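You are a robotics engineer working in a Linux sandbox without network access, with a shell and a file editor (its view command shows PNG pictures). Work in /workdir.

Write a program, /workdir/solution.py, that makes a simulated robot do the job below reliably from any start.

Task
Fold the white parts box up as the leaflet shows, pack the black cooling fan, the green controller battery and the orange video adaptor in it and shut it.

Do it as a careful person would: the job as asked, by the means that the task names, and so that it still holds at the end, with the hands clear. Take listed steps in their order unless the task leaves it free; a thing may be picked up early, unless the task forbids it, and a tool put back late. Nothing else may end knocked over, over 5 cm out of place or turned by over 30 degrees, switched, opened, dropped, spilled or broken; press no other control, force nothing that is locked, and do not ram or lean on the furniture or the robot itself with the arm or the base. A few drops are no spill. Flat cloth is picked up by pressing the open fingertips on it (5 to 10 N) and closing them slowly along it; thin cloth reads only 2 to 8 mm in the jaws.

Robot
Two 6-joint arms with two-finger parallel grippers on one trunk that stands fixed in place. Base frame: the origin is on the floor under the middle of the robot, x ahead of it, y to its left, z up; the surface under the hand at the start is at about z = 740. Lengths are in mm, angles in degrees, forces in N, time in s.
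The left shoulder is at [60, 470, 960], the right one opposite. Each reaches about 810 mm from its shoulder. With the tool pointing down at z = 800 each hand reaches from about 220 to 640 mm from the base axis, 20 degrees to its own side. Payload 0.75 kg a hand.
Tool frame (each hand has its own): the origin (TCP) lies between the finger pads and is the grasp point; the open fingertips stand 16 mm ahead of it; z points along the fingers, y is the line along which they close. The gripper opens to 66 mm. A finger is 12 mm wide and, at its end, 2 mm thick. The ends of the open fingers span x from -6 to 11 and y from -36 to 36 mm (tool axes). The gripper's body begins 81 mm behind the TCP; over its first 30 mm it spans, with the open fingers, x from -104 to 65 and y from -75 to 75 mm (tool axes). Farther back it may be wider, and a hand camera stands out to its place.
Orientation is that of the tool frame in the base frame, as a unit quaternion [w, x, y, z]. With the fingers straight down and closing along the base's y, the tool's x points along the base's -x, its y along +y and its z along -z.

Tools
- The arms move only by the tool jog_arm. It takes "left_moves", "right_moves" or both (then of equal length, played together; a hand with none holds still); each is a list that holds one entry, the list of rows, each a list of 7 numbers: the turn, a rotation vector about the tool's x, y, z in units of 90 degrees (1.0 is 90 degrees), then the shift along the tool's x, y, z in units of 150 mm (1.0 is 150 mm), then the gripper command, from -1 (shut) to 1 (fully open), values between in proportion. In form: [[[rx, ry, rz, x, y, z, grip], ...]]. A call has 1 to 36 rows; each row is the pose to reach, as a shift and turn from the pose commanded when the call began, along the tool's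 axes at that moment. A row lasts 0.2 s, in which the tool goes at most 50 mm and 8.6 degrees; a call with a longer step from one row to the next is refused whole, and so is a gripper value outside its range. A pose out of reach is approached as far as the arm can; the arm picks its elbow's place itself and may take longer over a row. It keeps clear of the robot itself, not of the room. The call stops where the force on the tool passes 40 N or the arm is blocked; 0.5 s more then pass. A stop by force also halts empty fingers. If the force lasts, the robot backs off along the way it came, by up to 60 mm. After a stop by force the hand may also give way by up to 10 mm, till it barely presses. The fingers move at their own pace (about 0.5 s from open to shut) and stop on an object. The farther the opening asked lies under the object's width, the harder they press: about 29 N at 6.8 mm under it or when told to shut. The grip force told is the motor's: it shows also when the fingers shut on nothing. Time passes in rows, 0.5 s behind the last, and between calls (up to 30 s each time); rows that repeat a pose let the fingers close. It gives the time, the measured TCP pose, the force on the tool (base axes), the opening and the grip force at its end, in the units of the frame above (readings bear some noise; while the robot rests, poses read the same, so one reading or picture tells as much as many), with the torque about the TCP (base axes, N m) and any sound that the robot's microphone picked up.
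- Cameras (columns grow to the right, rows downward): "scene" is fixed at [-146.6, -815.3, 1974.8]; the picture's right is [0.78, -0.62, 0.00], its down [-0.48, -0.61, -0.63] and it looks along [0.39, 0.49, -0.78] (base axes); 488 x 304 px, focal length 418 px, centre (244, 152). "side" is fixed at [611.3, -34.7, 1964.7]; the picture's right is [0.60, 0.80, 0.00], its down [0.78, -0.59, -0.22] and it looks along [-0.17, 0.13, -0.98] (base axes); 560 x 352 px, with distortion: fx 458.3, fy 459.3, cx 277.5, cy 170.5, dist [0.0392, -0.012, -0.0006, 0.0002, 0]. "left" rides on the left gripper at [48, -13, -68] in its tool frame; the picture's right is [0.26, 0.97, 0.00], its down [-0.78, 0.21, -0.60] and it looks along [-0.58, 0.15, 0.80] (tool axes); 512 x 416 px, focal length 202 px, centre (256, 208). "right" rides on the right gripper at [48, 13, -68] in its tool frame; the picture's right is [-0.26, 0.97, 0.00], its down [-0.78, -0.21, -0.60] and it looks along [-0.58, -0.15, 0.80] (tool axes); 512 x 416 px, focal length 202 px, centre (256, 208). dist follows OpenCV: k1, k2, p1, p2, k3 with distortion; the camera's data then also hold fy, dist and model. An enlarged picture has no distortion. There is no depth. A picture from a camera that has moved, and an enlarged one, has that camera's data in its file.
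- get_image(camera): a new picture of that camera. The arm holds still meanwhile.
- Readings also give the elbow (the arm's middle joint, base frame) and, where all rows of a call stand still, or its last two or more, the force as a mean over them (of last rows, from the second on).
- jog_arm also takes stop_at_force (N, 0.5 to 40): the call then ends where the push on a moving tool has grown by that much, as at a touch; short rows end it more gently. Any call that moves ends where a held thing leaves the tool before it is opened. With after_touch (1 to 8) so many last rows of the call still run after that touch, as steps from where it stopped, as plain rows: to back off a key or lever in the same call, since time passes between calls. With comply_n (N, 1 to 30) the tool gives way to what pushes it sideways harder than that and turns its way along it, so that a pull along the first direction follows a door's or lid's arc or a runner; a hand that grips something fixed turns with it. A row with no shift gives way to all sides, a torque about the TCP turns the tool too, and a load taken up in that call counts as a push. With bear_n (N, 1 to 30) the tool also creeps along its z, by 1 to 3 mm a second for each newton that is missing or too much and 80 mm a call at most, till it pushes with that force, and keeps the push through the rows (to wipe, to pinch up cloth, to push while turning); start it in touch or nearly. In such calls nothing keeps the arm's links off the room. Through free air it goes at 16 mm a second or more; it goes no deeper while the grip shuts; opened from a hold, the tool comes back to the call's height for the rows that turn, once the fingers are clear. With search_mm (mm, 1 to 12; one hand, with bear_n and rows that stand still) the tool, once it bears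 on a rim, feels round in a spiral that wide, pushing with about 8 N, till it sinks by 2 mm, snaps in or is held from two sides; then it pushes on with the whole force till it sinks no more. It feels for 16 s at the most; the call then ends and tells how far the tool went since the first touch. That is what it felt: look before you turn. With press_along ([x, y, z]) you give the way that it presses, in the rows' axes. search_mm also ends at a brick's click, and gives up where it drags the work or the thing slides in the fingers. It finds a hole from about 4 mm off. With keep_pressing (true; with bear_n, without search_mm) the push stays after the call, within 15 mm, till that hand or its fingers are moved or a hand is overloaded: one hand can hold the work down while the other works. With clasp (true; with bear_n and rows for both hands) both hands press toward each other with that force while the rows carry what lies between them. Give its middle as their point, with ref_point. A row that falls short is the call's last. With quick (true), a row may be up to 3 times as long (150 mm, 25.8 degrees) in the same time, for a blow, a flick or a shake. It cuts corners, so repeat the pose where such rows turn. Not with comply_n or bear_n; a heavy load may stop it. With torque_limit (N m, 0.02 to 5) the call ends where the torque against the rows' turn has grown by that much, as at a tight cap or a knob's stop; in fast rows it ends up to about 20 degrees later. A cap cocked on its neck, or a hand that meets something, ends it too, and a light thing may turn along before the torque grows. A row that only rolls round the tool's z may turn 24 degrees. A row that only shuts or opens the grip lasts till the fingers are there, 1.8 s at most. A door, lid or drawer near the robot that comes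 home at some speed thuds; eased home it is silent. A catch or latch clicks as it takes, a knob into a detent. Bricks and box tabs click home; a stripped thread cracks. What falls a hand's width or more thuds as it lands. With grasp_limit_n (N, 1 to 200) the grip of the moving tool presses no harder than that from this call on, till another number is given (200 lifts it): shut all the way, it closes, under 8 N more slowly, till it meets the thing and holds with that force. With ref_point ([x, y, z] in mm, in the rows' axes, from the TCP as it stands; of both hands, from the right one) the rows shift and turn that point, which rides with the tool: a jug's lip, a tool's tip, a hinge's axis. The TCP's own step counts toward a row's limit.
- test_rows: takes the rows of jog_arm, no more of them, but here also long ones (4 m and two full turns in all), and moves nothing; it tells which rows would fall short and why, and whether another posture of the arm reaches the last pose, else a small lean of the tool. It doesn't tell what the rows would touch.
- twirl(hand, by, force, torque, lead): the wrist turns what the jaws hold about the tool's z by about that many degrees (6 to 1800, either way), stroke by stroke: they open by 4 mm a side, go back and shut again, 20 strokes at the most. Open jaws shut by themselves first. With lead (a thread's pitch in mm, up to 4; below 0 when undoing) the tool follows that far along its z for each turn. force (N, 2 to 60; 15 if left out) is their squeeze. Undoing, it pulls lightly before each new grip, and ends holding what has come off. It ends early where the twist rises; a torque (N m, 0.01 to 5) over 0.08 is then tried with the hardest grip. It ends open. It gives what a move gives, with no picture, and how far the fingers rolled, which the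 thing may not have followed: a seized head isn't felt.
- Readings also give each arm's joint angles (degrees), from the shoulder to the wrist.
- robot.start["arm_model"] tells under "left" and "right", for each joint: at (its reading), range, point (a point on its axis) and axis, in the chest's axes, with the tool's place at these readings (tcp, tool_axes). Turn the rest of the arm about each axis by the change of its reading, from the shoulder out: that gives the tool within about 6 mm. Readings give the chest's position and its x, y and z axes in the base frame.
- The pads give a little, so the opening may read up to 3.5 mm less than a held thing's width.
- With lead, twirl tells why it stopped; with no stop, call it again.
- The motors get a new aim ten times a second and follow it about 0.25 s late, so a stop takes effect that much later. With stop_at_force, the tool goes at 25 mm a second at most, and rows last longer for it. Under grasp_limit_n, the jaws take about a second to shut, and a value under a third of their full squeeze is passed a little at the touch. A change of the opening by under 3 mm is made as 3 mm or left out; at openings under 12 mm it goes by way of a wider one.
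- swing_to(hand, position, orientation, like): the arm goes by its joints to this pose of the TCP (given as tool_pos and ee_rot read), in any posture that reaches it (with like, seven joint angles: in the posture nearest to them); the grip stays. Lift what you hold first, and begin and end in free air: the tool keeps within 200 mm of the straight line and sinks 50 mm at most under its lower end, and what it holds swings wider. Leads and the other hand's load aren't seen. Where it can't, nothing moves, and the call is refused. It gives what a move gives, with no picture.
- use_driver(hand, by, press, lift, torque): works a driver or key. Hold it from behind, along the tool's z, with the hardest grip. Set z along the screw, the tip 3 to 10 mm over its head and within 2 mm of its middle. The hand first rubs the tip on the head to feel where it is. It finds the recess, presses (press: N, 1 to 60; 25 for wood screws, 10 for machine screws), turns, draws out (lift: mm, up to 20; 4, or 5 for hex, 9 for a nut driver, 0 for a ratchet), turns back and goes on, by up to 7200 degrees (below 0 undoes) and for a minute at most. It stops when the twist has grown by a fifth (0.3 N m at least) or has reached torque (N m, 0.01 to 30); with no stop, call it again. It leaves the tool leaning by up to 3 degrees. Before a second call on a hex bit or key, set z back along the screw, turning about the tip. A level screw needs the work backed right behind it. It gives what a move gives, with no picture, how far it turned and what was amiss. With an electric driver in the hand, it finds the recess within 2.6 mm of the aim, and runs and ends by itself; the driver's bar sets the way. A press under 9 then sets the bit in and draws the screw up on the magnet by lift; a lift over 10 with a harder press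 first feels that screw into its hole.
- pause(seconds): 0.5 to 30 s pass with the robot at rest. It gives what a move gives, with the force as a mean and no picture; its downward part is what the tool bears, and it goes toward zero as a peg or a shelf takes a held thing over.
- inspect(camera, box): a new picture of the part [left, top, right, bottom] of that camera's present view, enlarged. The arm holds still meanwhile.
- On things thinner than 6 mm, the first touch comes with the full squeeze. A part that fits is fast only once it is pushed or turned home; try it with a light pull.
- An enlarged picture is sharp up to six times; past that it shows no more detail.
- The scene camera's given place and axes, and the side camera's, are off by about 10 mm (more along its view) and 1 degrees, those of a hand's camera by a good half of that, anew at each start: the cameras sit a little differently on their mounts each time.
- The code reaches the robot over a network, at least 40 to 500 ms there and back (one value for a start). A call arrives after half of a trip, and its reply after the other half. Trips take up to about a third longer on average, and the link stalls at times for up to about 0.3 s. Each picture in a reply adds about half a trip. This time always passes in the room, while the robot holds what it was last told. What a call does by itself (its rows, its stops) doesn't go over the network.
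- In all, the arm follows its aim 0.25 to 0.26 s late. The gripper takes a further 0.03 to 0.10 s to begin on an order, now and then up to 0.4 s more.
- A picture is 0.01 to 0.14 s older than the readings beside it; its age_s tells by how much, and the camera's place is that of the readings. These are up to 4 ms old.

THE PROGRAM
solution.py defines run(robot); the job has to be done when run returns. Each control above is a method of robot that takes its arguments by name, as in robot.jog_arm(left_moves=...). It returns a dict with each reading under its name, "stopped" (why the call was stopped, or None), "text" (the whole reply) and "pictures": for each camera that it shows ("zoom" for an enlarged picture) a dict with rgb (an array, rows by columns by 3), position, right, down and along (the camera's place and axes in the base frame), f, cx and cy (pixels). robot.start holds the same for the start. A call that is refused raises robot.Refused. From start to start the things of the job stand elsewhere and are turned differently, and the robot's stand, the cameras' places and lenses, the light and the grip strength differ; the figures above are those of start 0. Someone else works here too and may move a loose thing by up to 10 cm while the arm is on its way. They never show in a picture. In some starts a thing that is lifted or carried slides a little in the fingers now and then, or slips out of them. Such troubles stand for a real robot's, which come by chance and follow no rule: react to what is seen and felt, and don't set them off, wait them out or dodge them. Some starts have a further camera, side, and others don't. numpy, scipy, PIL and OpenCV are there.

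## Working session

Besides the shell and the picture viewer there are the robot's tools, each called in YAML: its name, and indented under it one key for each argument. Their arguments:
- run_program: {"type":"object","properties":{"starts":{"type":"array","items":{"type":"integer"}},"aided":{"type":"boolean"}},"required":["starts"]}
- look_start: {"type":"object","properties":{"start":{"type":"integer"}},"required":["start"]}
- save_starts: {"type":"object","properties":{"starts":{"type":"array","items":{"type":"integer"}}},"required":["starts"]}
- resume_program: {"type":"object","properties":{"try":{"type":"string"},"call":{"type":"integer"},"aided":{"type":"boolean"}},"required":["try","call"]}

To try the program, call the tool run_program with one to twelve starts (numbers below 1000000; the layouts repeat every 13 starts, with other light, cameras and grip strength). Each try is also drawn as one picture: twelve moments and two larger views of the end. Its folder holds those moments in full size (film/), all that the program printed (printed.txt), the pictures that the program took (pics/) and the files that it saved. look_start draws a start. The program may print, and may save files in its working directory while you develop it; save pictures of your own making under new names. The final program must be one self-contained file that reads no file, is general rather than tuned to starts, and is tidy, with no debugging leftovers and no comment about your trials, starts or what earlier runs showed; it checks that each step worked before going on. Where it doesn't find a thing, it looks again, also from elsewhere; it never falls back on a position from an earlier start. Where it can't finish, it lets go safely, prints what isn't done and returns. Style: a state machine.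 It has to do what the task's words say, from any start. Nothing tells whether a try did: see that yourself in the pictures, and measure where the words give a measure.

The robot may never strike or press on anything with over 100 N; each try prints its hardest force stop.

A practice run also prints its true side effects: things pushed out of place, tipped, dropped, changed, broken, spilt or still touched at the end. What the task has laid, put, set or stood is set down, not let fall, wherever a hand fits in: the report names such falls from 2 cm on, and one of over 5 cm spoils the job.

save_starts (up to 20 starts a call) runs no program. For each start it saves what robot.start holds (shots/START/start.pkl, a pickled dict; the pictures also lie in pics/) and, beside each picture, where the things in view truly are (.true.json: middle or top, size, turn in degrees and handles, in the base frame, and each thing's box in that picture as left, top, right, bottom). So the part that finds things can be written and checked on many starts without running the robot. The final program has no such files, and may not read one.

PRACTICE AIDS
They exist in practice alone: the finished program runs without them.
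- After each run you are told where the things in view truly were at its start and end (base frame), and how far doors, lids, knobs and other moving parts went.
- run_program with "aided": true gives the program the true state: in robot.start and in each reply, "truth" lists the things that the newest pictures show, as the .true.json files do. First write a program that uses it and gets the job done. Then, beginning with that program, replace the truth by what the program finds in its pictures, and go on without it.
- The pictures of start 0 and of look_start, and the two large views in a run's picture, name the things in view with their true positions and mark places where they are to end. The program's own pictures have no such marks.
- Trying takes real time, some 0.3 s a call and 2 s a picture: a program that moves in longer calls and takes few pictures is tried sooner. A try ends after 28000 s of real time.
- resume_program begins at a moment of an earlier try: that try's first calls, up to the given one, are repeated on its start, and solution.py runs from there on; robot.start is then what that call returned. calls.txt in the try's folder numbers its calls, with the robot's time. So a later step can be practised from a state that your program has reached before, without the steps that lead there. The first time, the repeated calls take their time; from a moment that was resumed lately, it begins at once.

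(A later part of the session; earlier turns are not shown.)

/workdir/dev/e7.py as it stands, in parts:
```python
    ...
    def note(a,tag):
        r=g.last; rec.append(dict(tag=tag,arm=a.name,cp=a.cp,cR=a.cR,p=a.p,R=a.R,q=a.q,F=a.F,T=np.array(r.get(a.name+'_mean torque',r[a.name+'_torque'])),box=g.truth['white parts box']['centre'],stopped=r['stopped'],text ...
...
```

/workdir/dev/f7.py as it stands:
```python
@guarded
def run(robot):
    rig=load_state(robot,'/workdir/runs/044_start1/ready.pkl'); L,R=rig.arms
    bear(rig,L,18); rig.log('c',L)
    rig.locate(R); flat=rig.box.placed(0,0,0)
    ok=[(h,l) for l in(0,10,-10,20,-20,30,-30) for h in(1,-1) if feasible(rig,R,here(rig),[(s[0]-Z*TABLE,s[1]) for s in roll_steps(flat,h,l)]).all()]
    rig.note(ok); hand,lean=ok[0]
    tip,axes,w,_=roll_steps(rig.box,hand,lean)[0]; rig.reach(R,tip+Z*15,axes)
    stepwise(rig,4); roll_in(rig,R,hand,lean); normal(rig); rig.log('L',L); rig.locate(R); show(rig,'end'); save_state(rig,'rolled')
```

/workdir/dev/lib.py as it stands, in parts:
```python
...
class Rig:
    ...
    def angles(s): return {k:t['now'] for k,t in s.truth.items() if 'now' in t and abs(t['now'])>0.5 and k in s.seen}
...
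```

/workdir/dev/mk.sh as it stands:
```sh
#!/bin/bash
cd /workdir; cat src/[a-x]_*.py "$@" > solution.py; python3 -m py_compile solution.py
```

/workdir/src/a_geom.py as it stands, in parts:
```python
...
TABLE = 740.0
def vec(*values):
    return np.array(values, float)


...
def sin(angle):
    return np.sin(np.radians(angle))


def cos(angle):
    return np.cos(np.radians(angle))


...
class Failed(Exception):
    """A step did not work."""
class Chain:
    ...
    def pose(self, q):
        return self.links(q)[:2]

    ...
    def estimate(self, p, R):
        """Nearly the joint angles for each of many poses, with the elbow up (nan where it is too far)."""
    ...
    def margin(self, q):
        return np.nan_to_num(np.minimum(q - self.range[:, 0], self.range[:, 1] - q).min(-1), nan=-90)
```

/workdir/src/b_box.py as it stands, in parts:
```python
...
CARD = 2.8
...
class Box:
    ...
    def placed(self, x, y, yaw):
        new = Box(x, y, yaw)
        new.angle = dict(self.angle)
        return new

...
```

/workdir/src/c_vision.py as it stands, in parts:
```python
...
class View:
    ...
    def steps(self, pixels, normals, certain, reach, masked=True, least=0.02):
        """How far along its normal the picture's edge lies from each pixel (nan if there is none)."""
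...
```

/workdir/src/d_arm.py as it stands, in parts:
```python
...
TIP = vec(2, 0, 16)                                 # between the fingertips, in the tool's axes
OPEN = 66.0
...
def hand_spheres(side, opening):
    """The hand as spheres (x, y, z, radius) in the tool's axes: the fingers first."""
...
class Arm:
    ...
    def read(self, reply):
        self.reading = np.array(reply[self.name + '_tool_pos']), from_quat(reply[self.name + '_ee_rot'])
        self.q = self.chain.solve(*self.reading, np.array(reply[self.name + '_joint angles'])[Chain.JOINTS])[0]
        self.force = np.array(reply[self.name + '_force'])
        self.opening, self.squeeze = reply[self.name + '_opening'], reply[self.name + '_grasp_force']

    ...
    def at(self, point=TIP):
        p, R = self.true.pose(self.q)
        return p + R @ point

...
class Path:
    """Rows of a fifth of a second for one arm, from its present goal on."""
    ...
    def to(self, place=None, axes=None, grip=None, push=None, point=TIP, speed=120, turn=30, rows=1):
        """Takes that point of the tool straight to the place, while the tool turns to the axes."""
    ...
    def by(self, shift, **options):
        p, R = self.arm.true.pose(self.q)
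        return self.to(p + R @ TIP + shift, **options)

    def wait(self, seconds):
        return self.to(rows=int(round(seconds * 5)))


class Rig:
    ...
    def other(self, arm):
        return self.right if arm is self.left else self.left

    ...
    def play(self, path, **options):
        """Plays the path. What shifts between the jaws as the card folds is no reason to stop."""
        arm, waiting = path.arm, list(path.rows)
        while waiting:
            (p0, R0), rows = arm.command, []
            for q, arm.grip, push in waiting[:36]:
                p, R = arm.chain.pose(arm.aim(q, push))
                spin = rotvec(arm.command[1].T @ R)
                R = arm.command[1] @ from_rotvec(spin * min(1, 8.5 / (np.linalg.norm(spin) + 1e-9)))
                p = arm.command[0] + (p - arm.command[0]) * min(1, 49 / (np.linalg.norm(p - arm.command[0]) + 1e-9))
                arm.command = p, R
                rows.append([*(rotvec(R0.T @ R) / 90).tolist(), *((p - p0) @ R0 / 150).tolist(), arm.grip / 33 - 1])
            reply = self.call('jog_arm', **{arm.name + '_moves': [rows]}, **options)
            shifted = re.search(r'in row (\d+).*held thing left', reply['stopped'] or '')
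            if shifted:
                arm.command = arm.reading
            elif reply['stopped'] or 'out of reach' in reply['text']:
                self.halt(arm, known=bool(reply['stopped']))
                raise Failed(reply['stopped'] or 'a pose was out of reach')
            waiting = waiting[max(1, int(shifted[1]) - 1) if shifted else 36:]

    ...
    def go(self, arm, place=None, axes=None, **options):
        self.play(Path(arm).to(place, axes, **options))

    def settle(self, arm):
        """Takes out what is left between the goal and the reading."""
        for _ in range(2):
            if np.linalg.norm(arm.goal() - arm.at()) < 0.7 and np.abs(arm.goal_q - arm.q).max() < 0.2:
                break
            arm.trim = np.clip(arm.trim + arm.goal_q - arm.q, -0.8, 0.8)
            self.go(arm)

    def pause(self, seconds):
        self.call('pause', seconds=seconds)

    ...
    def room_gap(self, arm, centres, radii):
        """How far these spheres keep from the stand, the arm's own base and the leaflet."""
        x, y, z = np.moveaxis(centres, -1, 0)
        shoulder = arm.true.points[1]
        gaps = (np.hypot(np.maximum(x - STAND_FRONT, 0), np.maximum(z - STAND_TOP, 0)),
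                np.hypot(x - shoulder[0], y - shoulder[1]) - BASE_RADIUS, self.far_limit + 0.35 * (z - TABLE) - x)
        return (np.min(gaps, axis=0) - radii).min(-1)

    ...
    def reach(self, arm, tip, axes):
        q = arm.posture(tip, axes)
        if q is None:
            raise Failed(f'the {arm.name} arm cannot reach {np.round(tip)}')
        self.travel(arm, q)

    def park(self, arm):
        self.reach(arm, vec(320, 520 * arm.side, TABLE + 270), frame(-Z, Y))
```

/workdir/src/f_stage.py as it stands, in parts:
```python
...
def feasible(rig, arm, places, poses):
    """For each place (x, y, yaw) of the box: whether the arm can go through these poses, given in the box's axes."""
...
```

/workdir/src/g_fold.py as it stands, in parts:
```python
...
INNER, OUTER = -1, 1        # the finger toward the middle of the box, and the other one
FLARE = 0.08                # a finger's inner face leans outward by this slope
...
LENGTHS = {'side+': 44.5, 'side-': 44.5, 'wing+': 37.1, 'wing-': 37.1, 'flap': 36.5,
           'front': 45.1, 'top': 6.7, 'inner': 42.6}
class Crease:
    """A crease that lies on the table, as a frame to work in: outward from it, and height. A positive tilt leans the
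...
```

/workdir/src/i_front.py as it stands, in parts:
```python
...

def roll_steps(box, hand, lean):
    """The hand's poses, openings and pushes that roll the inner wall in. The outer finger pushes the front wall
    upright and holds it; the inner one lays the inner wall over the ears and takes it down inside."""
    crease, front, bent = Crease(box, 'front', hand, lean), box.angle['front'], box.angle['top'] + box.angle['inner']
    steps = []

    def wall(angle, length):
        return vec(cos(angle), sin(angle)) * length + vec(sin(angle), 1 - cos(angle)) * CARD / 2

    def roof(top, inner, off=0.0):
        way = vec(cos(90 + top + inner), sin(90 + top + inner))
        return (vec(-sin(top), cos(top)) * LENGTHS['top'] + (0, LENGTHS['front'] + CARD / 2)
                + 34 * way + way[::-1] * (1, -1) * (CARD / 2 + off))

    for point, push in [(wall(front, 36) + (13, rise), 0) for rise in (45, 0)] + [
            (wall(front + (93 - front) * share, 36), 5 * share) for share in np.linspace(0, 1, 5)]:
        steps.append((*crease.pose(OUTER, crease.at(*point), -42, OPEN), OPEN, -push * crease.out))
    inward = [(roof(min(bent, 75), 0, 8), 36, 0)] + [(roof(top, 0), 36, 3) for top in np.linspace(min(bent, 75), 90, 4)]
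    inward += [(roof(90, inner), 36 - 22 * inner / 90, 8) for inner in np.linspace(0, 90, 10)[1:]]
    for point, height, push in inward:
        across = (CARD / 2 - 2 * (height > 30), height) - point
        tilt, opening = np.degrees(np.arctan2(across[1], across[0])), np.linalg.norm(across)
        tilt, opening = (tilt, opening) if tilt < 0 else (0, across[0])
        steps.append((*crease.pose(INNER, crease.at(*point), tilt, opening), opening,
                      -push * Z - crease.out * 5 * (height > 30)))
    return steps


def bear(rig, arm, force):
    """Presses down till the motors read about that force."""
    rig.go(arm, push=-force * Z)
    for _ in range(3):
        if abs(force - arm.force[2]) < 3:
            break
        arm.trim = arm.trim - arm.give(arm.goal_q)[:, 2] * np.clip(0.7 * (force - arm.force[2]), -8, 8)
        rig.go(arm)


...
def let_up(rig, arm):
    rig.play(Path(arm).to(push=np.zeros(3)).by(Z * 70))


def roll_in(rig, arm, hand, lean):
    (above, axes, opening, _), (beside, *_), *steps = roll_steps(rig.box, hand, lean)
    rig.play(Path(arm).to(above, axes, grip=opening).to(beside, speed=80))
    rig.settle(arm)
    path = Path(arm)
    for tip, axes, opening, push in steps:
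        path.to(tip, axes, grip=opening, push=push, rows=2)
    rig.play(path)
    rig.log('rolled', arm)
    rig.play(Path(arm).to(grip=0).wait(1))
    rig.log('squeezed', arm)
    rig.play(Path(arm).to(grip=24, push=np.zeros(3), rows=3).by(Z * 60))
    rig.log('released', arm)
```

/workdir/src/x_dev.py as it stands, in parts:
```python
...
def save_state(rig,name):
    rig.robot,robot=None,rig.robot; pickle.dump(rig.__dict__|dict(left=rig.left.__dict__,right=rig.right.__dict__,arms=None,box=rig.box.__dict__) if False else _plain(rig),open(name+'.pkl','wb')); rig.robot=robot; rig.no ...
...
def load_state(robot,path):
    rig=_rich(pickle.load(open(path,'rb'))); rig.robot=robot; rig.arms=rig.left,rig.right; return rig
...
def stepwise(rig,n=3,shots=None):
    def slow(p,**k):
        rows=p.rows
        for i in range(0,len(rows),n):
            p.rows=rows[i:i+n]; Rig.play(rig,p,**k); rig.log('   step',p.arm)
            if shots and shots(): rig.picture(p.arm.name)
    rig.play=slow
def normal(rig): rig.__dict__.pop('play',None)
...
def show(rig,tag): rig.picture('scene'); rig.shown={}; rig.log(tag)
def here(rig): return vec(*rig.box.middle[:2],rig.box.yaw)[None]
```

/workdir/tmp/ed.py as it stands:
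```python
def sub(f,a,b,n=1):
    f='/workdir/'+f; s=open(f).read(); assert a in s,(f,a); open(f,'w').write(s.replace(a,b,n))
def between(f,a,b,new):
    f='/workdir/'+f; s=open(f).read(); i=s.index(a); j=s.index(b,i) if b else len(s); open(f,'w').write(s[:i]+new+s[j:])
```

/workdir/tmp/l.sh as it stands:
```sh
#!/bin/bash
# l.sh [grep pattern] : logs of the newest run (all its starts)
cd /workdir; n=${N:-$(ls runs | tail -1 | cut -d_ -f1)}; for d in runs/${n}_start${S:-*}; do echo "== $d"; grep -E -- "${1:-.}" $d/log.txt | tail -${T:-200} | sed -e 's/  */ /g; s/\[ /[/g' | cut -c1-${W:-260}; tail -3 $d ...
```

resume_program:
  try: "044_start1"
  call: 442
  aided: true

```text
start 1: the program ran to its end; ended at 921 s after 26 calls; force stops 0; side effects: parts box front is still touched; parts box lid is still touched; picture: runs/047_start1/film.png
truly, at the start (base frame, mm): white parts box middle [445.0, 85.0, 741.0], turned 8.0 degrees; black cooling fan middle [330.0, -191.0, 748.0], turned -58.0 degrees; white parts box inside top [445.0, 86.0, 743.0], turned 8.0 degrees; green controller battery middle [455.0, -177.0, 748.0], turned 96.0 degrees; orange video adaptor middle [597.0, -122.0, 748.0], turned -104.0 degrees; white parts box left side middle [337.0, 69.0, 741.0], turned to 0.0 degrees (shut 90.0, open 0.0); white parts box left back ear middle [323.0, 167.0, 741.0], turned to 0.0 degrees (shut 90.0, open 0.0); white parts box left front ear middle [351.0, -32.0, 741.0], turned to -0.0 degrees (shut 90.0, open 0.0); white parts box back wall middle [431.0, 183.0, 741.0], turned to -0.0 degrees (shut 90.0, open 0.0); white parts box front wall middle [459.0, -14.0, 741.0], turned to -0.0 degrees (shut 90.0, open 0.0); white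 parts box wall top middle [463.0, -39.0, 741.0], turned to -0.0 degrees (shut 90.0, open 0.0); white parts box left lid wing middle [319.0, 265.0, 741.0], turned to 0.0 degrees (shut 90.0, open 0.0); white parts box inner wall middle [466.0, -65.0, 741.0], turned to 0.0 degrees (shut 90.0, open 0.0); white parts box lid middle [418.0, 276.0, 741.0], turned to 0.0 degrees (shut 90.0, open 0.0); white parts box right side middle [553.0, 100.0, 741.0], turned to 0.0 degrees (shut 90.0, open 0.0); white parts box right back ear middle [539.0, 198.0, 741.0], turned to 0.0 degrees (shut 90.0, open 0.0)
truly, at the end (base frame, mm): white parts box middle [369.0, 90.0, 777.0], turned -13.0 degrees; black cooling fan middle [330.0, -191.0, 748.0], turned -58.0 degrees; white parts box inside top [369.0, 92.0, 778.0], turned -13.0 degrees; green controller battery middle [455.0, -177.0, 748.0], turned 96.0 degrees; orange video adaptor middle [597.0, -122.0, 748.0], turned -104.0 degrees; white parts box front wall middle [354.0, 26.0, 823.0], turned to 88.6 degrees (shut 90.0, open 0.0); white parts box inner wall middle [357.0, 40.0, 820.0], turned to 62.9 degrees (shut 90.0, open 0.0); white parts box wall top middle [356.0, 35.0, 843.0], turned to 95.8 degrees (shut 90.0, open 0.0); white parts box lid middle [412.0, 272.0, 741.0], turned to 14.8 degrees (shut 90.0, open 0.0); white parts box back wall middle [390.0, 182.0, 747.0], turned to 3.8 degrees (shut 90.0, open 0.0); white parts box right back ear middle [450.0, 159.0, 772.0], turned to 66.7 degrees (shut 90.0, open 0.0); white parts box left lid wing middle [316.0, 298.0, 742.0], turned to 0.6 degrees (shut 90.0, open 0.0); white parts box right lid wing middle [509.0, 253.0, 742.0], turned to 0.6 degrees (shut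 90.0, open 0.0); white parts box left back ear middle [327.0, 184.0, 773.0], turned to 75.4 degrees (shut 90.0, open 0.0); white parts box left side middle [286.0, 117.0, 799.0], turned to 89.9 degrees (shut 90.0, open 0.0); white parts box lid flap middle [432.0, 360.0, 742.0], turned to 0.5 degrees (shut 90.0, open 0.0)
truly, parts that move: white parts box left side turns from 90 (shut) to 0 (open) degrees: 0 at the start, 0 to 90.2 on the way, 89.9 at the end; white parts box left back ear turns from 90 (shut) to 0 (open) degrees: 0 at the start, 0 to 75.5 on the way, 75.4 at the end; white parts box left front ear turns from 90 (shut) to 0 (open) degrees: -0 at the start, -0 to 102.5 on the way, 89.5 at the end; white parts box back wall turns from 90 (shut) to 0 (open) degrees: -0 at the start, -0.2 to 3.8 on the way, 3.8 at the end; white parts box front wall turns from 90 (shut) to 0 (open) degrees: -0 at the start, -0 to 91.1 on the way, 88.6 at the end; white parts box wall top turns from 90 (shut) to 0 (open) degrees: -0 at the start, -0 to 98 on the way, 95.8 at the end; white parts box left lid wing turns from 90 (shut) to 0 (open) degrees: 0 at the start, 0 to 0.6 on the way, 0.6 at the end; white parts box inner wall turns from 90 (shut) to 0 (open) degrees: 0 at the start, 0 to 66.7 on the way, 62.9 at the end
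```

```bash
cd /workdir; tmp/l.sh
```

```text
== runs/047_start1
890s #445 c: [374, 95, 741] -13 front=51 top=61 inner=2 | l e[-3.7 -0.2 -1.4] F[-4 2 16] w0.0 g22.3
890s [(-1, 0)]
898s #449 step: [374, 95, 741] -13 | r e[2.3 2.8 8.4] F[1 0 3] w66.1 g0.1
899s #450 step: [374, 95, 741] -13 | r e[1.7 -1.2 -0. ] F[1 1 3] w66.1 g0.0
900s #451 step: [374, 95, 741] -13 | r e[-0.8 -1. -1.3] F[-3 -2 4] w66.1 g0.0
902s #452 step: [374, 95, 742] -13 front ear+=81 front=58 | r e[-0.3 -0.2 -0.4] F[-6 -8 3] w66.1 g0.0
903s #453 step: [374, 95, 741] -13 front ear+=91 front ear-=91 front=80 | r e[-0.2 1.1 0.4] F[-6 -11 5] w66.1 g0.1
905s #454 step: [375, 98, 742] -13 front ear+=102 front ear-=102 front=90 top=58 | r e[0.4 2.8 1.7] F[0 0 4] w48.8 g0.5
906s #455 step: [375, 98, 741] -13 front ear+=99 front ear-=99 front=88 top=68 inner=5 | r e[-3.7 2.9 -0.1] F[-6 -11 4] w45.9 g0.1
908s #456 step: [375, 98, 741] -13 front ear+=103 front ear-=102 front=91 top=73 inner=10 | r e[-3. 3.6 3.1] F[-8 -14 6] w42.7 g0.0
909s #457 step: [375, 98, 741] -13 side-=90 front ear+=90 front ear-=90 front=87 top=98 inner=13 | r e[-4.6 2. -1.1] F[-8 -13 6] w39.8 g0.1
911s #458 step: [375, 98, 741] -13 inner=35 | r e[-4.8 1.5 -1.3] F[-9 -12 5] w35.6 g1.9
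912s #459 step: [375, 98, 741] -13 front=89 inner=60 | r e[-4.4 1.3 -5.2] F[11 19 1] w26.1 g2.1
914s #460 step: [375, 96, 742] -13 top=96 inner=63 | r e[-3.5 6.4 -0.9] F[10 19 -1] w21.2 g27.3
915s #461 step: [373, 94, 741] -13 inner=65 | r e[-4.3 6.8 -0.3] F[12 23 2] w20.9 g26.8
915s #461 rolled: [373, 94, 741] -13 | r e[-4.3 6.8 -0.3] F[12 23 2] w20.9 g26.8
916s #462 step: [373, 94, 741] -13 top=94 | r e[-4.3 6.6 -0.3] F[11 21 1] w20.7 g26.6
917s #463 step: [373, 94, 741] -13 inner=67 | r e[-4.4 6.5 -0.3] F[11 21 0] w20.5 g25.8
917s #463 squeezed: [373, 94, 741] -13 | r e[-4.4 6.5 -0.3] F[11 21 0] w20.5 g25.8
919s #464 step: [373, 94, 757] -13 t8 top=96 inner=62 lid=6 | r e[-4. 7. 2.2] F[4 10 -9] w25.0 g5.0
920s #465 step: [369, 90, 777] -13 t18 back=4 lid=15 | r e[-7.3 7.4 -5.3] F[5 14 -12] w25.6 g5.9
920s #465 released: [369, 90, 777] -13 t18 | r e[-7.3 7.4 -5.3] F[5 14 -12] w25.6 g5.9
920s #465 L: [369, 90, 777] -13 t18 | l e[-8.5 -8. -1.4] F[0 -4 17] w0.0 g21.8
920s #468 end: [369, 90, 777] -13 t18 side-=90 back ear+=67 back ear-=75 front=89 top=96 inner=63 back=4 lid=15
920s saved rolled after call 468
```

```bash
cd /workdir; cat > tmp/e.py <<'E'
exec(open('/workdir/tmp/ed.py').read())
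between('src/i_front.py','    inward = [(roof','def bear','''    plan = [(point, np.degrees(np.arctan((point[1] - 36) / (point[0] + 1))), push) for point, push in
            [(roof(min(bent, 75), 0, 8), 0)] + [(roof(top, 0), 2) for top in np.linspace(min(bent, 75), 90, 4)]]
    plan += [(roof(90, inner), np.interp(inner, (0, 55), (plan[-1][1], 13)), 4) for inner in np.linspace(0, 55, 7)[1:]]
    plan += [(vec(out, 17), tilt, 2) for out, tilt in np.linspace((-22, 12), (-7, 2), 5)]
    for point, tilt, push in plan:
        corner = (CARD / 2, 47) - point
        across, up = corner @ (cos(tilt), sin(tilt)), corner @ (-sin(tilt), cos(tilt))
        opening = max(corner[0] / cos(tilt) - 2 * (point[1] > 40), across - FLARE * up)
        steps.append((*crease.pose(INNER, crease.at(*point), tilt, opening), opening,
                      -push * Z - crease.out * 3 * (point[1] > 40)))
    return steps


''')
sub('src/i_front.py',"to(grip=24, push=np.zeros(3), rows=3)","to(grip=60, push=np.zeros(3), rows=4)")
sub('src/i_front.py',"5 * share) for share","3 * share) for share")
E
python3 tmp/e.py; sed -i 's/stepwise(rig,4)/stepwise(rig,4 if 0 else 4)/' dev/f7.py
dev/mk.sh dev/f7.py
```

```text
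(no output)
```

resume_program:
  try: "044_start1"
  call: 442
  aided: true

```text
start 1: the program crashed; ended at 890 s after 4 calls; force stops 0; side effects: parts box lid is still touched; picture: runs/048_start1/film.png
truly, at the start (base frame, mm): white parts box middle [445.0, 85.0, 741.0], turned 8.0 degrees; black cooling fan middle [330.0, -191.0, 748.0], turned -58.0 degrees; white parts box inside top [445.0, 86.0, 743.0], turned 8.0 degrees; green controller battery middle [455.0, -177.0, 748.0], turned 96.0 degrees; orange video adaptor middle [597.0, -122.0, 748.0], turned -104.0 degrees; white parts box left side middle [337.0, 69.0, 741.0], turned to 0.0 degrees (shut 90.0, open 0.0); white parts box left back ear middle [323.0, 167.0, 741.0], turned to 0.0 degrees (shut 90.0, open 0.0); white parts box left front ear middle [351.0, -32.0, 741.0], turned to -0.0 degrees (shut 90.0, open 0.0); white parts box back wall middle [431.0, 183.0, 741.0], turned to -0.0 degrees (shut 90.0, open 0.0); white parts box front wall middle [459.0, -14.0, 741.0], turned to -0.0 degrees (shut 90.0, open 0.0); white parts box wall top middle [463.0, -39.0, 741.0], turned to -0.0 degrees (shut 90.0, open 0.0); white parts box left lid wing middle [319.0, 265.0, 741.0], turned to 0.0 degrees (shut 90.0, open 0.0); white parts box inner wall middle [466.0, -65.0, 741.0], turned to 0.0 degrees (shut 90.0, open 0.0); white parts box lid middle [418.0, 276.0, 741.0], turned to 0.0 degrees (shut 90.0, open 0.0); white parts box right side middle [553.0, 100.0, 741.0], turned to 0.0 degrees (shut 90.0, open 0.0); white parts box right back ear middle [539.0, 198.0, 741.0], turned to 0.0 degrees (shut 90.0, open 0.0)
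truly, at the end (base frame, mm): white parts box middle [374.0, 95.0, 741.0], turned -13.0 degrees; black cooling fan middle [330.0, -191.0, 748.0], turned -58.0 degrees; white parts box inside top [375.0, 97.0, 743.0], turned -13.0 degrees; green controller battery middle [455.0, -177.0, 748.0], turned 96.0 degrees; orange video adaptor middle [597.0, -122.0, 748.0], turned -104.0 degrees; white parts box lid middle [417.0, 284.0, 741.0], turned to 0.1 degrees (shut 90.0, open 0.0); white parts box back wall middle [396.0, 192.0, 741.0], turned to -0.0 degrees (shut 90.0, open 0.0); white parts box inner wall middle [353.0, 4.0, 803.0], turned to 2.1 degrees (shut 90.0, open 0.0); white parts box wall top middle [351.0, -6.0, 780.0], turned to 60.6 degrees (shut 90.0, open 0.0); white parts box right lid wing middle [514.0, 265.0, 742.0], turned to 0.4 degrees (shut 90.0, open 0.0); white parts box left lid wing middle [321.0, 309.0, 742.0], turned to 0.3 degrees (shut 90.0, open 0.0); white parts box right back ear middle [458.0, 162.0, 768.0], turned to 66.7 degrees (shut 90.0, open 0.0); white parts box left back ear middle [328.0, 188.0, 768.0], turned to 75.5 degrees (shut 90.0, open 0.0); white parts box front wall middle [354.0, 7.0, 759.0], turned to 50.8 degrees (shut 90.0, open 0.0); white parts box lid flap middle [437.0, 371.0, 741.0], turned to 0.0 degrees (shut 90.0, open 0.0); white parts box left front ear middle [296.0, 33.0, 768.0], turned to 79.5 degrees (shut 90.0, open 0.0)
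truly, parts that move: white parts box left side turns from 90 (shut) to 0 (open) degrees: 0 at the start, 0 to 0 on the way, 0 at the end; white parts box left back ear turns from 90 (shut) to 0 (open) degrees: 0 at the start, 0 to 75.5 on the way, 75.5 at the end; white parts box left front ear turns from 90 (shut) to 0 (open) degrees: -0 at the start, -0 to 79.5 on the way, 79.5 at the end; white parts box back wall turns from 90 (shut) to 0 (open) degrees: -0 at the start, -0 to -0 on the way, -0 at the end; white parts box front wall turns from 90 (shut) to 0 (open) degrees: -0 at the start, -0 to 50.8 on the way, 50.8 at the end; white parts box wall top turns from 90 (shut) to 0 (open) degrees: -0 at the start, -0 to 60.6 on the way, 60.6 at the end; white parts box left lid wing turns from 90 (shut) to 0 (open) degrees: 0 at the start, 0 to 0.3 on the way, 0.3 at the end; white parts box inner wall turns from 90 (shut) to 0 (open) degrees: 0 at the start, 0 to 2.1 on the way, 2.1 at the end
Traceback (most recent call last):
  File "solution.py", line 1277, in run
    try: f(robot)
         ~^^^^^^^
  File "solution.py", line 1339, in run
    rig.note(ok); hand,lean=ok[0]
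                            ~~^^^
IndexError: list index out of range
```

```bash
cd /workdir; T=19 tmp/l.sh
```

```text
== runs/048_start1
889s #444 c: [374, 95, 741] -13 front=51 top=61 inner=2 | l e[-3.3 -0.4 -1.4] F[1 -2 15] w0.0 g22.2
889s []
    rig.note(ok); hand,lean=ok[0]
                            ~~^^^
IndexError: list index out of range
```

```bash
cd /workdir; cat > tmp/off.py <<'E'
import glob,os,sys
os.chdir('/workdir/tmp')
exec(''.join(open(f).read() for f in sorted(glob.glob('/workdir/src/[a-x]_*.py'))))
def why(rig,arm,box,poses):
    for tip,axes in poses:
        t,R=box.at(*tip),box.axes@axes; tool=t-R@TIP; q=arm.true.estimate(tool[None],R[None])[0]; s=hand_spheres(arm.side,40)[10:]
        print(np.round(t),np.round(q),'margin %.0f room %.0f'%(arm.true.margin(q),rig.room_gap(arm,tool+s[:,:3]@R.T,s[:,3])))
def picture_map(rig,tests,yaw,xs=range(260,601,20),ys=range(420,-141,-20)):
    P=np.array([(x,y,yaw) for y in ys for x in xs],float); M=[t(P).reshape(len(ys),-1) for t in tests]
    for i,y in enumerate(ys): print(f'{y:5d} '+' | '.join(''.join('#' if v else '.' for v in m[i]) for m in M))
E
cat > tmp/a.py <<'E'
exec(open('/workdir/tmp/off.py').read())
rig=load_state(None,'/workdir/runs/044_start1/ready.pkl'); L,R=rig.arms; flat=rig.box.placed(0,0,0)
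print(R.true.range.T)
def poses(h,l): return [(s[0]-Z*TABLE,s[1]) for s in roll_steps(flat,h,l)]
for h,l in((-1,0),(1,0),(-1,-12)):
    print(h,l); p=poses(h,l); why(rig,R,rig.box,[p[i] for i in(0,1,7,12,17,22)])
def T(arm,leans): return lambda P:np.any([feasible(rig,arm,P,poses(h,l)) for h in(1,-1) for l in leans],0)
for yaw in(0,180):
    print(yaw); picture_map(rig,[T(R,[0]),T(R,[0,15,-15,30,-30]),T(L,[0]),T(L,[0,15,-15,30,-30])],yaw,ys=range(400,-121,-40))
E
python3 tmp/a.py
```

```text
[[-175. -104.    2. -175. -105. -175.]
 [ 175.   70.  178.  175.  126.  175.]]
-1 0
[355.   3. 835.] [ 51.  28. 102.  65.  19.   9.] margin 42 room 117
[355.   3. 790.] [ 51.  34. 103.  83.  16. -11.] margin 36 room 97
[362.  31. 794.] [ 51.  38. 101. 114.  20. -40.] margin 32 room 100
[363.  35. 778.] [57. 50. 62.  9. 56. 65.] margin 20 room 115
[361.  26. 763.] [nan nan nan nan nan nan] margin -90 room 118
[359.  18. 757.] [58. 60. 45.  4. 76. 69.] margin 10 room 112
1 0
[355.   3. 835.] [  51.   28.  103.   65.   18. -171.] margin 4 room 89
[355.   3. 790.] [ 51.  34. 103.  84.  16. 169.] margin 6 room 58
[362.  31. 794.] [ 51.  37. 101. 116.  19. 139.] margin 33 room 56
[363.  35. 778.] [  57.   50.   62.    9.   56. -114.] margin 20 room 85
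[361.  26. 763.] [nan nan nan nan nan nan] margin -90 room 85
[359.  18. 757.] [  58.   60.   46.    4.   75. -111.] margin 10 room 77
-1 -12
[355.   3. 835.] [ 56.  27. 106.  24.   3.  53.] margin 43 room 99
[355.   3. 790.] [ 56.  33. 106. 164.   3. -87.] margin 11 room 80
[362.  31. 794.] [ 57.  36. 104. 172.  13. -93.] margin 3 room 83
[363.  35. 778.] [61. 48. 67. -7. 50. 79.] margin 22 room 96
[361.  26. 763.] [nan nan nan nan nan nan] margin -90 room 100
[359.  18. 757.] [62. 57. 53. -8. 69. 77.] margin 13 room 94
0
  400 .................. | .................. | ###############... | ##################
  360 .................. | .................. | ##############.... | ##################
  320 .................. | .................. | ############...... | ###############..#
  280 .................. | .................. | ###########....... | ##############.##.
  240 .................. | .................. | ########.......... | ###########..##...
  200 .................. | .................. | ######............ | ############......
  160 .................. | .................. | ##................ | ########..........
  120 .................. | .................. | .................. | ..................
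   80 ###............... | ###............... | .................. | ..................
   40 #######........... | #######.##........ | .................. | ..................
    0 ##########........ | ############...... | .................. | ..................
  -40 ############...... | ##############.... | .................. | ..................
  -80 #############..... | ################.. | .................. | ..................
 -120 ###############... | ################## | .................. | ..................
180
  400 .................. | .................. | .................. | ..................
  360 .................. | .................. | .................. | ..................
  320 .................. | .................. | ###############... | ##################
  280 .................. | .................. | ###############... | ##################
  240 .................. | .................. | ###############... | ##################
  200 .................. | .................. | ###############... | ##################
  160 .................. | .................. | ###############... | ##################
  120 .................. | .................. | ###############... | ##################
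   80 .................. | .................. | #############..... | ################.#
   40 .................. | .................. | ############...... | ##############....
    0 .................. | .................. | #########......... | ############......
  -40 .................. | .................. | #######........... | ##########........
  -80 .................. | .................. | ###............... | ###...............
 -120 .................. | ..#............... | .................. | ..................
```

```bash
cd /workdir; cat > tmp/e.py <<'E'
exec(open('/workdir/tmp/ed.py').read())
between('src/i_front.py','def roll_steps','def bear','''def on_inner(front, top, inner, off=0.0):
    """The point (outward, height) at which the inner wall is pressed, at these angles."""
    headings = np.cumsum((front, top, inner))
    ways = np.c_[cos(headings), sin(headings)]
    return (0, CARD / 2) + vec(LENGTHS['front'], LENGTHS['top'], 34) @ ways + ways[2, ::-1] * (1, -1) * (CARD / 2 + off)


def astride(crease, point, tilt, push):
    """The step that has the inner fingertip at the point and the outer finger against the upright front wall."""
    corner = (CARD / 2, 47) - point
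    across, up = corner @ (cos(tilt), sin(tilt)), corner @ (-sin(tilt), cos(tilt))
    opening = max(corner[0] / cos(tilt), across - FLARE * up) - 1
    return (*crease.pose(INNER, crease.at(*point), tilt, opening), opening, push)


def hook_steps(box, hand, lean):
    """The steps that hook the inner wall over the ears: the outer finger pushes the front wall upright and holds it,
    and the inner one lays the inner wall on the ears and bends it down behind them."""
    crease, front = Crease(box, 'front', hand, lean), box.angle['front']

    def wall(angle):
        return vec(cos(angle), sin(angle)) * 35 + vec(sin(angle), 1 - cos(angle)) * CARD / 2

    points = [wall(front) + (13, 45), wall(front) + (13, 0)] + [wall(angle) for angle in np.linspace(front, 93, 4)]
    steps = [(*crease.pose(OUTER, crease.at(*point), -36, OPEN), OPEN, -min(index // 2, 3) * crease.out)
             for index, point in enumerate(points)]
    points = [on_inner(90, 62, 0, 4)] + [on_inner(90, top, 0) for top in (70, 80, 90)]
    points += [on_inner(90, 90, inner) for inner in (12, 24, 36, 48, 58)]
    for point in points:
        tilt = min(np.degrees(np.arctan((point[1] - 35) / (point[0] - 1))), -10)
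        steps.append(astride(crease, point, tilt, -3 * (Z + crease.out * (point[1] > 40))))
    return steps


def lock_steps(box, hand, lean):
    """The steps that squeeze the hooked inner wall home. Its tabs meet the floor on the way, so the hand rocks to let
    it rise over them."""
    crease, bent = Crease(box, 'front', hand, lean), box.angle['inner']
    first = on_inner(*(box.angle[name] for name in ('front', 'top', 'inner')))
    steps = [(*crease.pose(INNER, crease.at(*first) + Z * rise, -5, 55), 55, 0 * Z) for rise in (40, 7)]
    steps += [astride(crease, on_inner(90, 90, inner), np.interp(inner, (bent, 56), (-5, 12)), -4 * Z)
              for inner in np.linspace(min(bent, 45), 56, 4)]
    return steps + [astride(crease, vec(out, 17), tilt, -2 * Z) for out, tilt in np.linspace((-22, 12), (-6, 2), 5)]


''')
between('src/i_front.py','def roll_in',None,'''def follow(rig, arm, steps, **options):
    """Comes down by the first two steps, and goes through the others."""
    (above, axes, opening, _), (beside, *_), *steps = steps
    rig.reach(arm, above, axes)
    rig.play(Path(arm).to(grip=opening).to(beside, speed=80))
    rig.settle(arm)
    path = Path(arm)
    for tip, axes, opening, push in steps:
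        path.to(tip, axes, grip=opening, push=push, rows=2)
    rig.play(path, **options)


def open_and_lift(rig, arm, opening):
    rig.play(Path(arm).to(grip=opening, push=np.zeros(3), rows=4).wait(0.2).by(Z * 60), grasp_limit_n=200)
''')
E
python3 tmp/e.py
cat >> src/x_dev.py <<'E'
def pick_way(rig,arm,f,leans=(0,12,-12,24,-24)):
    flat=rig.box.placed(0,0,0)
    ok=[(h,l) for l in leans for h in(1,-1) if feasible(rig,arm,here(rig),[(s[0]-Z*TABLE,s[1]) for s in f(flat,h,l)]).all()]
    rig.note(f.__name__,arm.name,ok)
    if not ok: raise Failed('no way')
    return ok[0]
E
cat > dev/f7.py <<'E'
@guarded
def run(robot):
    rig=load_state(robot,'/workdir/runs/044_start1/ready.pkl'); L,R=rig.arms
    bear(rig,L,16); rig.locate(R)
    way=pick_way(rig,R,hook_steps); follow(rig,R,hook_steps(rig.box,*way)); rig.log('hooked',R); rig.pause(3)
    open_and_lift(rig,R,OPEN); let_up(rig,L); rig.locate(R); show(rig,'released'); rig.park(R); save_state(rig,'hooked')
    way=pick_way(rig,L,lock_steps); steps=lock_steps(rig.box,*way); rig.reach(L,*steps[0][:2])
    stepwise(rig,4); follow(rig,L,steps); rig.play(Path(L).to(grip=0).wait(0.6)); normal(rig); open_and_lift(rig,L,55)
    rig.locate(L); show(rig,'end'); save_state(rig,'rolled')
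E
dev/mk.sh dev/f7.py
```

```text
(no output)
```

resume_program:
  try: "044_start1"
  call: 442
  aided: true

```text
start 1: the program ran to its end; ended at 945 s after 32 calls; force stops 0; side effects: none; picture: runs/049_start1/film.png
truly, at the start (base frame, mm): white parts box middle [445.0, 85.0, 741.0], turned 8.0 degrees; black cooling fan middle [330.0, -191.0, 748.0], turned -58.0 degrees; white parts box inside top [445.0, 86.0, 743.0], turned 8.0 degrees; green controller battery middle [455.0, -177.0, 748.0], turned 96.0 degrees; orange video adaptor middle [597.0, -122.0, 748.0], turned -104.0 degrees; white parts box left side middle [337.0, 69.0, 741.0], turned to 0.0 degrees (shut 90.0, open 0.0); white parts box left back ear middle [323.0, 167.0, 741.0], turned to 0.0 degrees (shut 90.0, open 0.0); white parts box left front ear middle [351.0, -32.0, 741.0], turned to -0.0 degrees (shut 90.0, open 0.0); white parts box back wall middle [431.0, 183.0, 741.0], turned to -0.0 degrees (shut 90.0, open 0.0); white parts box front wall middle [459.0, -14.0, 741.0], turned to -0.0 degrees (shut 90.0, open 0.0); white parts box wall top middle [463.0, -39.0, 741.0], turned to -0.0 degrees (shut 90.0, open 0.0); white parts box left lid wing middle [319.0, 265.0, 741.0], turned to 0.0 degrees (shut 90.0, open 0.0); white parts box inner wall middle [466.0, -65.0, 741.0], turned to 0.0 degrees (shut 90.0, open 0.0); white parts box lid middle [418.0, 276.0, 741.0], turned to 0.0 degrees (shut 90.0, open 0.0); white parts box right side middle [553.0, 100.0, 741.0], turned to 0.0 degrees (shut 90.0, open 0.0); white parts box right back ear middle [539.0, 198.0, 741.0], turned to 0.0 degrees (shut 90.0, open 0.0)
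truly, at the end (base frame, mm): white parts box middle [381.0, 100.0, 741.0], turned -12.0 degrees; black cooling fan middle [330.0, -191.0, 748.0], turned -58.0 degrees; white parts box inside top [381.0, 102.0, 743.0], turned -12.0 degrees; green controller battery middle [455.0, -177.0, 748.0], turned 96.0 degrees; orange video adaptor middle [597.0, -122.0, 748.0], turned -104.0 degrees; white parts box inner wall middle [364.0, 22.0, 794.0], turned to 22.5 degrees (shut 90.0, open 0.0); white parts box wall top middle [359.0, 1.0, 780.0], turned to 74.2 degrees (shut 90.0, open 0.0); white parts box front wall middle [362.0, 12.0, 760.0], turned to 53.3 degrees (shut 90.0, open 0.0); white parts box left front ear middle [303.0, 37.0, 768.0], turned to 80.5 degrees (shut 90.0, open 0.0); white parts box right front ear middle [425.0, 11.0, 768.0], turned to 80.4 degrees (shut 90.0, open 0.0); white parts box left side middle [293.0, 119.0, 764.0], turned to 80.6 degrees (shut 90.0, open 0.0); white parts box right side middle [469.0, 81.0, 764.0], turned to 80.4 degrees (shut 90.0, open 0.0); white parts box left back ear middle [333.0, 192.0, 768.0], turned to 75.3 degrees (shut 90.0, open 0.0); white parts box right back ear middle [464.0, 167.0, 767.0], turned to 66.6 degrees (shut 90.0, open 0.0); white parts box back wall middle [402.0, 197.0, 741.0], turned to 0.0 degrees (shut 90.0, open 0.0); white parts box lid middle [422.0, 289.0, 741.0], turned to -0.0 degrees (shut 90.0, open 0.0)
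truly, parts that move: white parts box left side turns from 90 (shut) to 0 (open) degrees: 0 at the start, 0 to 89.9 on the way, 80.6 at the end; white parts box left back ear turns from 90 (shut) to 0 (open) degrees: 0 at the start, 0 to 75.5 on the way, 75.3 at the end; white parts box left front ear turns from 90 (shut) to 0 (open) degrees: -0 at the start, -0 to 90.8 on the way, 80.5 at the end; white parts box back wall turns from 90 (shut) to 0 (open) degrees: -0 at the start, -0.6 to -0 on the way, 0 at the end; white parts box front wall turns from 90 (shut) to 0 (open) degrees: -0 at the start, -0 to 88.7 on the way, 53.3 at the end; white parts box wall top turns from 90 (shut) to 0 (open) degrees: -0 at the start, -0 to 97.9 on the way, 74.2 at the end; white parts box left lid wing turns from 90 (shut) to 0 (open) degrees: 0 at the start, 0 to 0.3 on the way, 0.3 at the end; white parts box inner wall turns from 90 (shut) to 0 (open) degrees: 0 at the start, 0 to 43.9 on the way, 22.5 at the end
```

```bash
cd /workdir; T=30 tmp/l.sh
```

```text
== runs/049_start1
889s hook_steps right [(-1, 0), (-1, 12), (1, 24), (-1, 24)]
 !! stopped in row 26 (right hand): the held thing left the tool; the commanded pose is now the measured one
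907s #452 hooked: [375, 97, 742] -13 front ear+=90 front ear-=90 front=89 top=98 inner=43 | r e[0.4 2.4 4.6] F[9 14 1] w27.4 g3.4
915s #458 released: [375, 95, 742] -13 side+=80 side-=81 front ear+=80 front ear-=81 back ear+=67 front=54 top=74 inner=22
920s saved hooked after call 459
920s lock_steps left [(1, 0), (-1, 0), (1, 12), (-1, -12), (1, 24), (-1, -24)]
927s #461 step: [375, 95, 742] -13 back ear-=75 | l e[7.7 -5.3 25. ] F[-9 14 -2] w0.0 g22.2
929s #462 step: [375, 95, 742] -13 | l e[8.8 -5.9 24.5] F[2 -2 4] w54.9 g0.0
930s #463 step: [375, 95, 742] -13 | l e[5. -4.2 11.1] F[-3 3 2] w54.9 g0.0
931s #464 step: [375, 95, 742] -13 | l e[4.4 -3.7 8.6] F[-9 16 0] w54.9 g0.1
933s #465 step: [376, 97, 741] -13 side+=89 side-=89 front ear+=91 front ear-=91 front=70 top=83 inner=27 | l e[3. -8.4 15. ] F[7 -12 2] w38.9 g0.0
934s #466 step: [379, 94, 741] -12 front ear+=88 front ear-=88 top=80 inner=36 | l e[7.4 -7.2 23.1] F[3 -5 11] w33.5 g0.1
936s #467 step: [382, 84, 741] -11 front=72 top=74 inner=44 | l e[13.7 -7.9 26.4] F[-5 9 15] w23.2 g0.0
938s #468 step: [382, 79, 741] -11 top=77 inner=39 | l e[15.7 -6.5 27. ] F[-5 11 16] w13.7 g4.1
939s #469 step: [382, 77, 742] -11 top=81 inner=33 | l e[16.1 -7.8 28.3] F[-5 12 16] w7.4 g0.0
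941s #470 step: [382, 79, 741] -11 | l e[15.7 -9.2 28.8] F[-4 8 16] w0.0 g21.3
944s #474 end: [381, 100, 741] -12 side+=80 side-=81 front ear+=80 front ear-=80 back ear+=67 back ear-=75 front=53 top=74 inner=22
944s saved rolled after call 474
```

```bash
cd /workdir; cat > tmp/e.py <<'E'
exec(open('/workdir/tmp/ed.py').read())
between('src/i_front.py','def astride','def bear','''def roll_steps(box, hand, lean):
    """The steps that roll the inner wall in. The outer finger pushes the front wall upright and holds it; the inner
    one lays the inner wall on the ears and takes it down behind them. Its tabs meet the floor on the way, so the
    hand rocks at the end, to let it rise over them."""
    crease, front = Crease(box, 'front', hand), box.angle['front']

    def wall(angle):
        return vec(cos(angle), sin(angle)) * 35 + vec(sin(angle), 1 - cos(angle)) * CARD / 2

    points = [wall(front) + (13, 45), wall(front) + (13, 0)] + [wall(angle) for angle in np.linspace(front, 93, 4)]
    steps = [(*crease.pose(OUTER, crease.at(*point), -36, OPEN), OPEN, -min(index // 2, 3) * crease.out)
             for index, point in enumerate(points)]
    points = [on_inner(90, 62, 0, 4)] + [on_inner(90, top, 0) for top in (70, 80, 90)]
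    plan = [(point, np.degrees(np.arctan((point[1] - 35) / (point[0] - 1))), crease.out + Z) for point in points]
    plan += [(on_inner(90, 90, inner), np.interp(inner, (0, 58), (-17, 9)), 1.5 * Z) for inner in (12, 24, 36, 48, 58)]
    plan += [(vec(out, 16), tilt, 0.7 * Z) for out, tilt in np.linspace((-22, 8), (-6, 0), 5)]
    for point, tilt, push in plan:
        crease.lean = lean * np.interp(point[1], (20, 55), (1, 0))
        corner = (CARD / 2, 47) - point
        across, up = corner @ (cos(tilt), sin(tilt)), corner @ (-sin(tilt), cos(tilt))
        opening = max(corner[0] / cos(tilt), across - FLARE * up) - 1
        steps.append((*crease.pose(INNER, crease.at(*point), tilt, opening), opening, -3 * push))
    return steps


''')
sub('src/d_arm.py',"""            if shifted:
                arm.command = arm.reading
            elif""","""            if reply['stopped']:
                self.left.command, self.right.command = self.left.reading, self.right.reading
                self.go(self.other(arm))
            if not shifted and (""")
sub('src/d_arm.py',"""( reply['stopped'] or 'out of reach' in reply['text']:""","""(reply['stopped'] or 'out of reach' in reply['text']):""")
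E
python3 tmp/e.py
cat > dev/f7.py <<'E'
@guarded
def run(robot):
    rig=load_state(robot,'/workdir/runs/044_start1/ready.pkl'); L,R=rig.arms
    bear(rig,L,16); rig.locate(R)
    way=pick_way(rig,R,roll_steps); steps=roll_steps(rig.box,*way); rig.reach(R,*steps[0][:2])
    stepwise(rig,6); follow(rig,R,steps); rig.play(Path(R).to(grip=0).wait(0.6)); normal(rig); open_and_lift(rig,R,55)
    rig.log('L',L); let_up(rig,L); rig.log('L',L); rig.locate(R); show(rig,'end'); save_state(rig,'rolled')
E
dev/mk.sh dev/f7.py
cat > tmp/a.py <<'E'
exec(open('/workdir/tmp/off.py').read())
rig=load_state(None,'/workdir/runs/044_start1/ready.pkl'); L,R=rig.arms; flat=rig.box.placed(0,0,0)
def poses(h,l): return [(s[0]-Z*TABLE,s[1]) for s in roll_steps(flat,h,l)]
print([(h,l) for l in(0,12,-12,24,-24) for h in(1,-1) if feasible(rig,R,here(rig),poses(h,l))[0]])
def T(arm,yaw): return lambda P:np.any([feasible(rig,arm,P+(0,0,yaw),poses(h,l)) for h in(1,-1) for l in (0,12,-12,24,-24)],0)
picture_map(rig,[T(R,-40),T(R,-20),T(R,0),T(R,20),T(R,40)],0,ys=range(200,-1,-20))
E
python3 tmp/a.py
```

```text
[]
  200 .................. | .................. | .................. | .................. | ..................
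  180 .................. | .................. | .................. | .................. | ..................
  160 .................. | .................. | .................. | .#................ | ..................
  140 .................. | .................. | .................. | #####............. | ##................
  120 .................. | .................. | .####............. | #######........... | ###...............
  100 .................. | .................. | #######........... | ########.......... | #####.............
   80 .................. | .................. | #########......... | #########......... | ######............
   60 .................. | .................. | ###########....... | ##########........ | ######............
   40 .................. | .......###........ | ############...... | ###########....... | #######...........
   20 .................. | .......#####...... | #############..... | ############...... | ########..........
    0 .................. | .......######..... | ###############... | #############..... | ########..........
```

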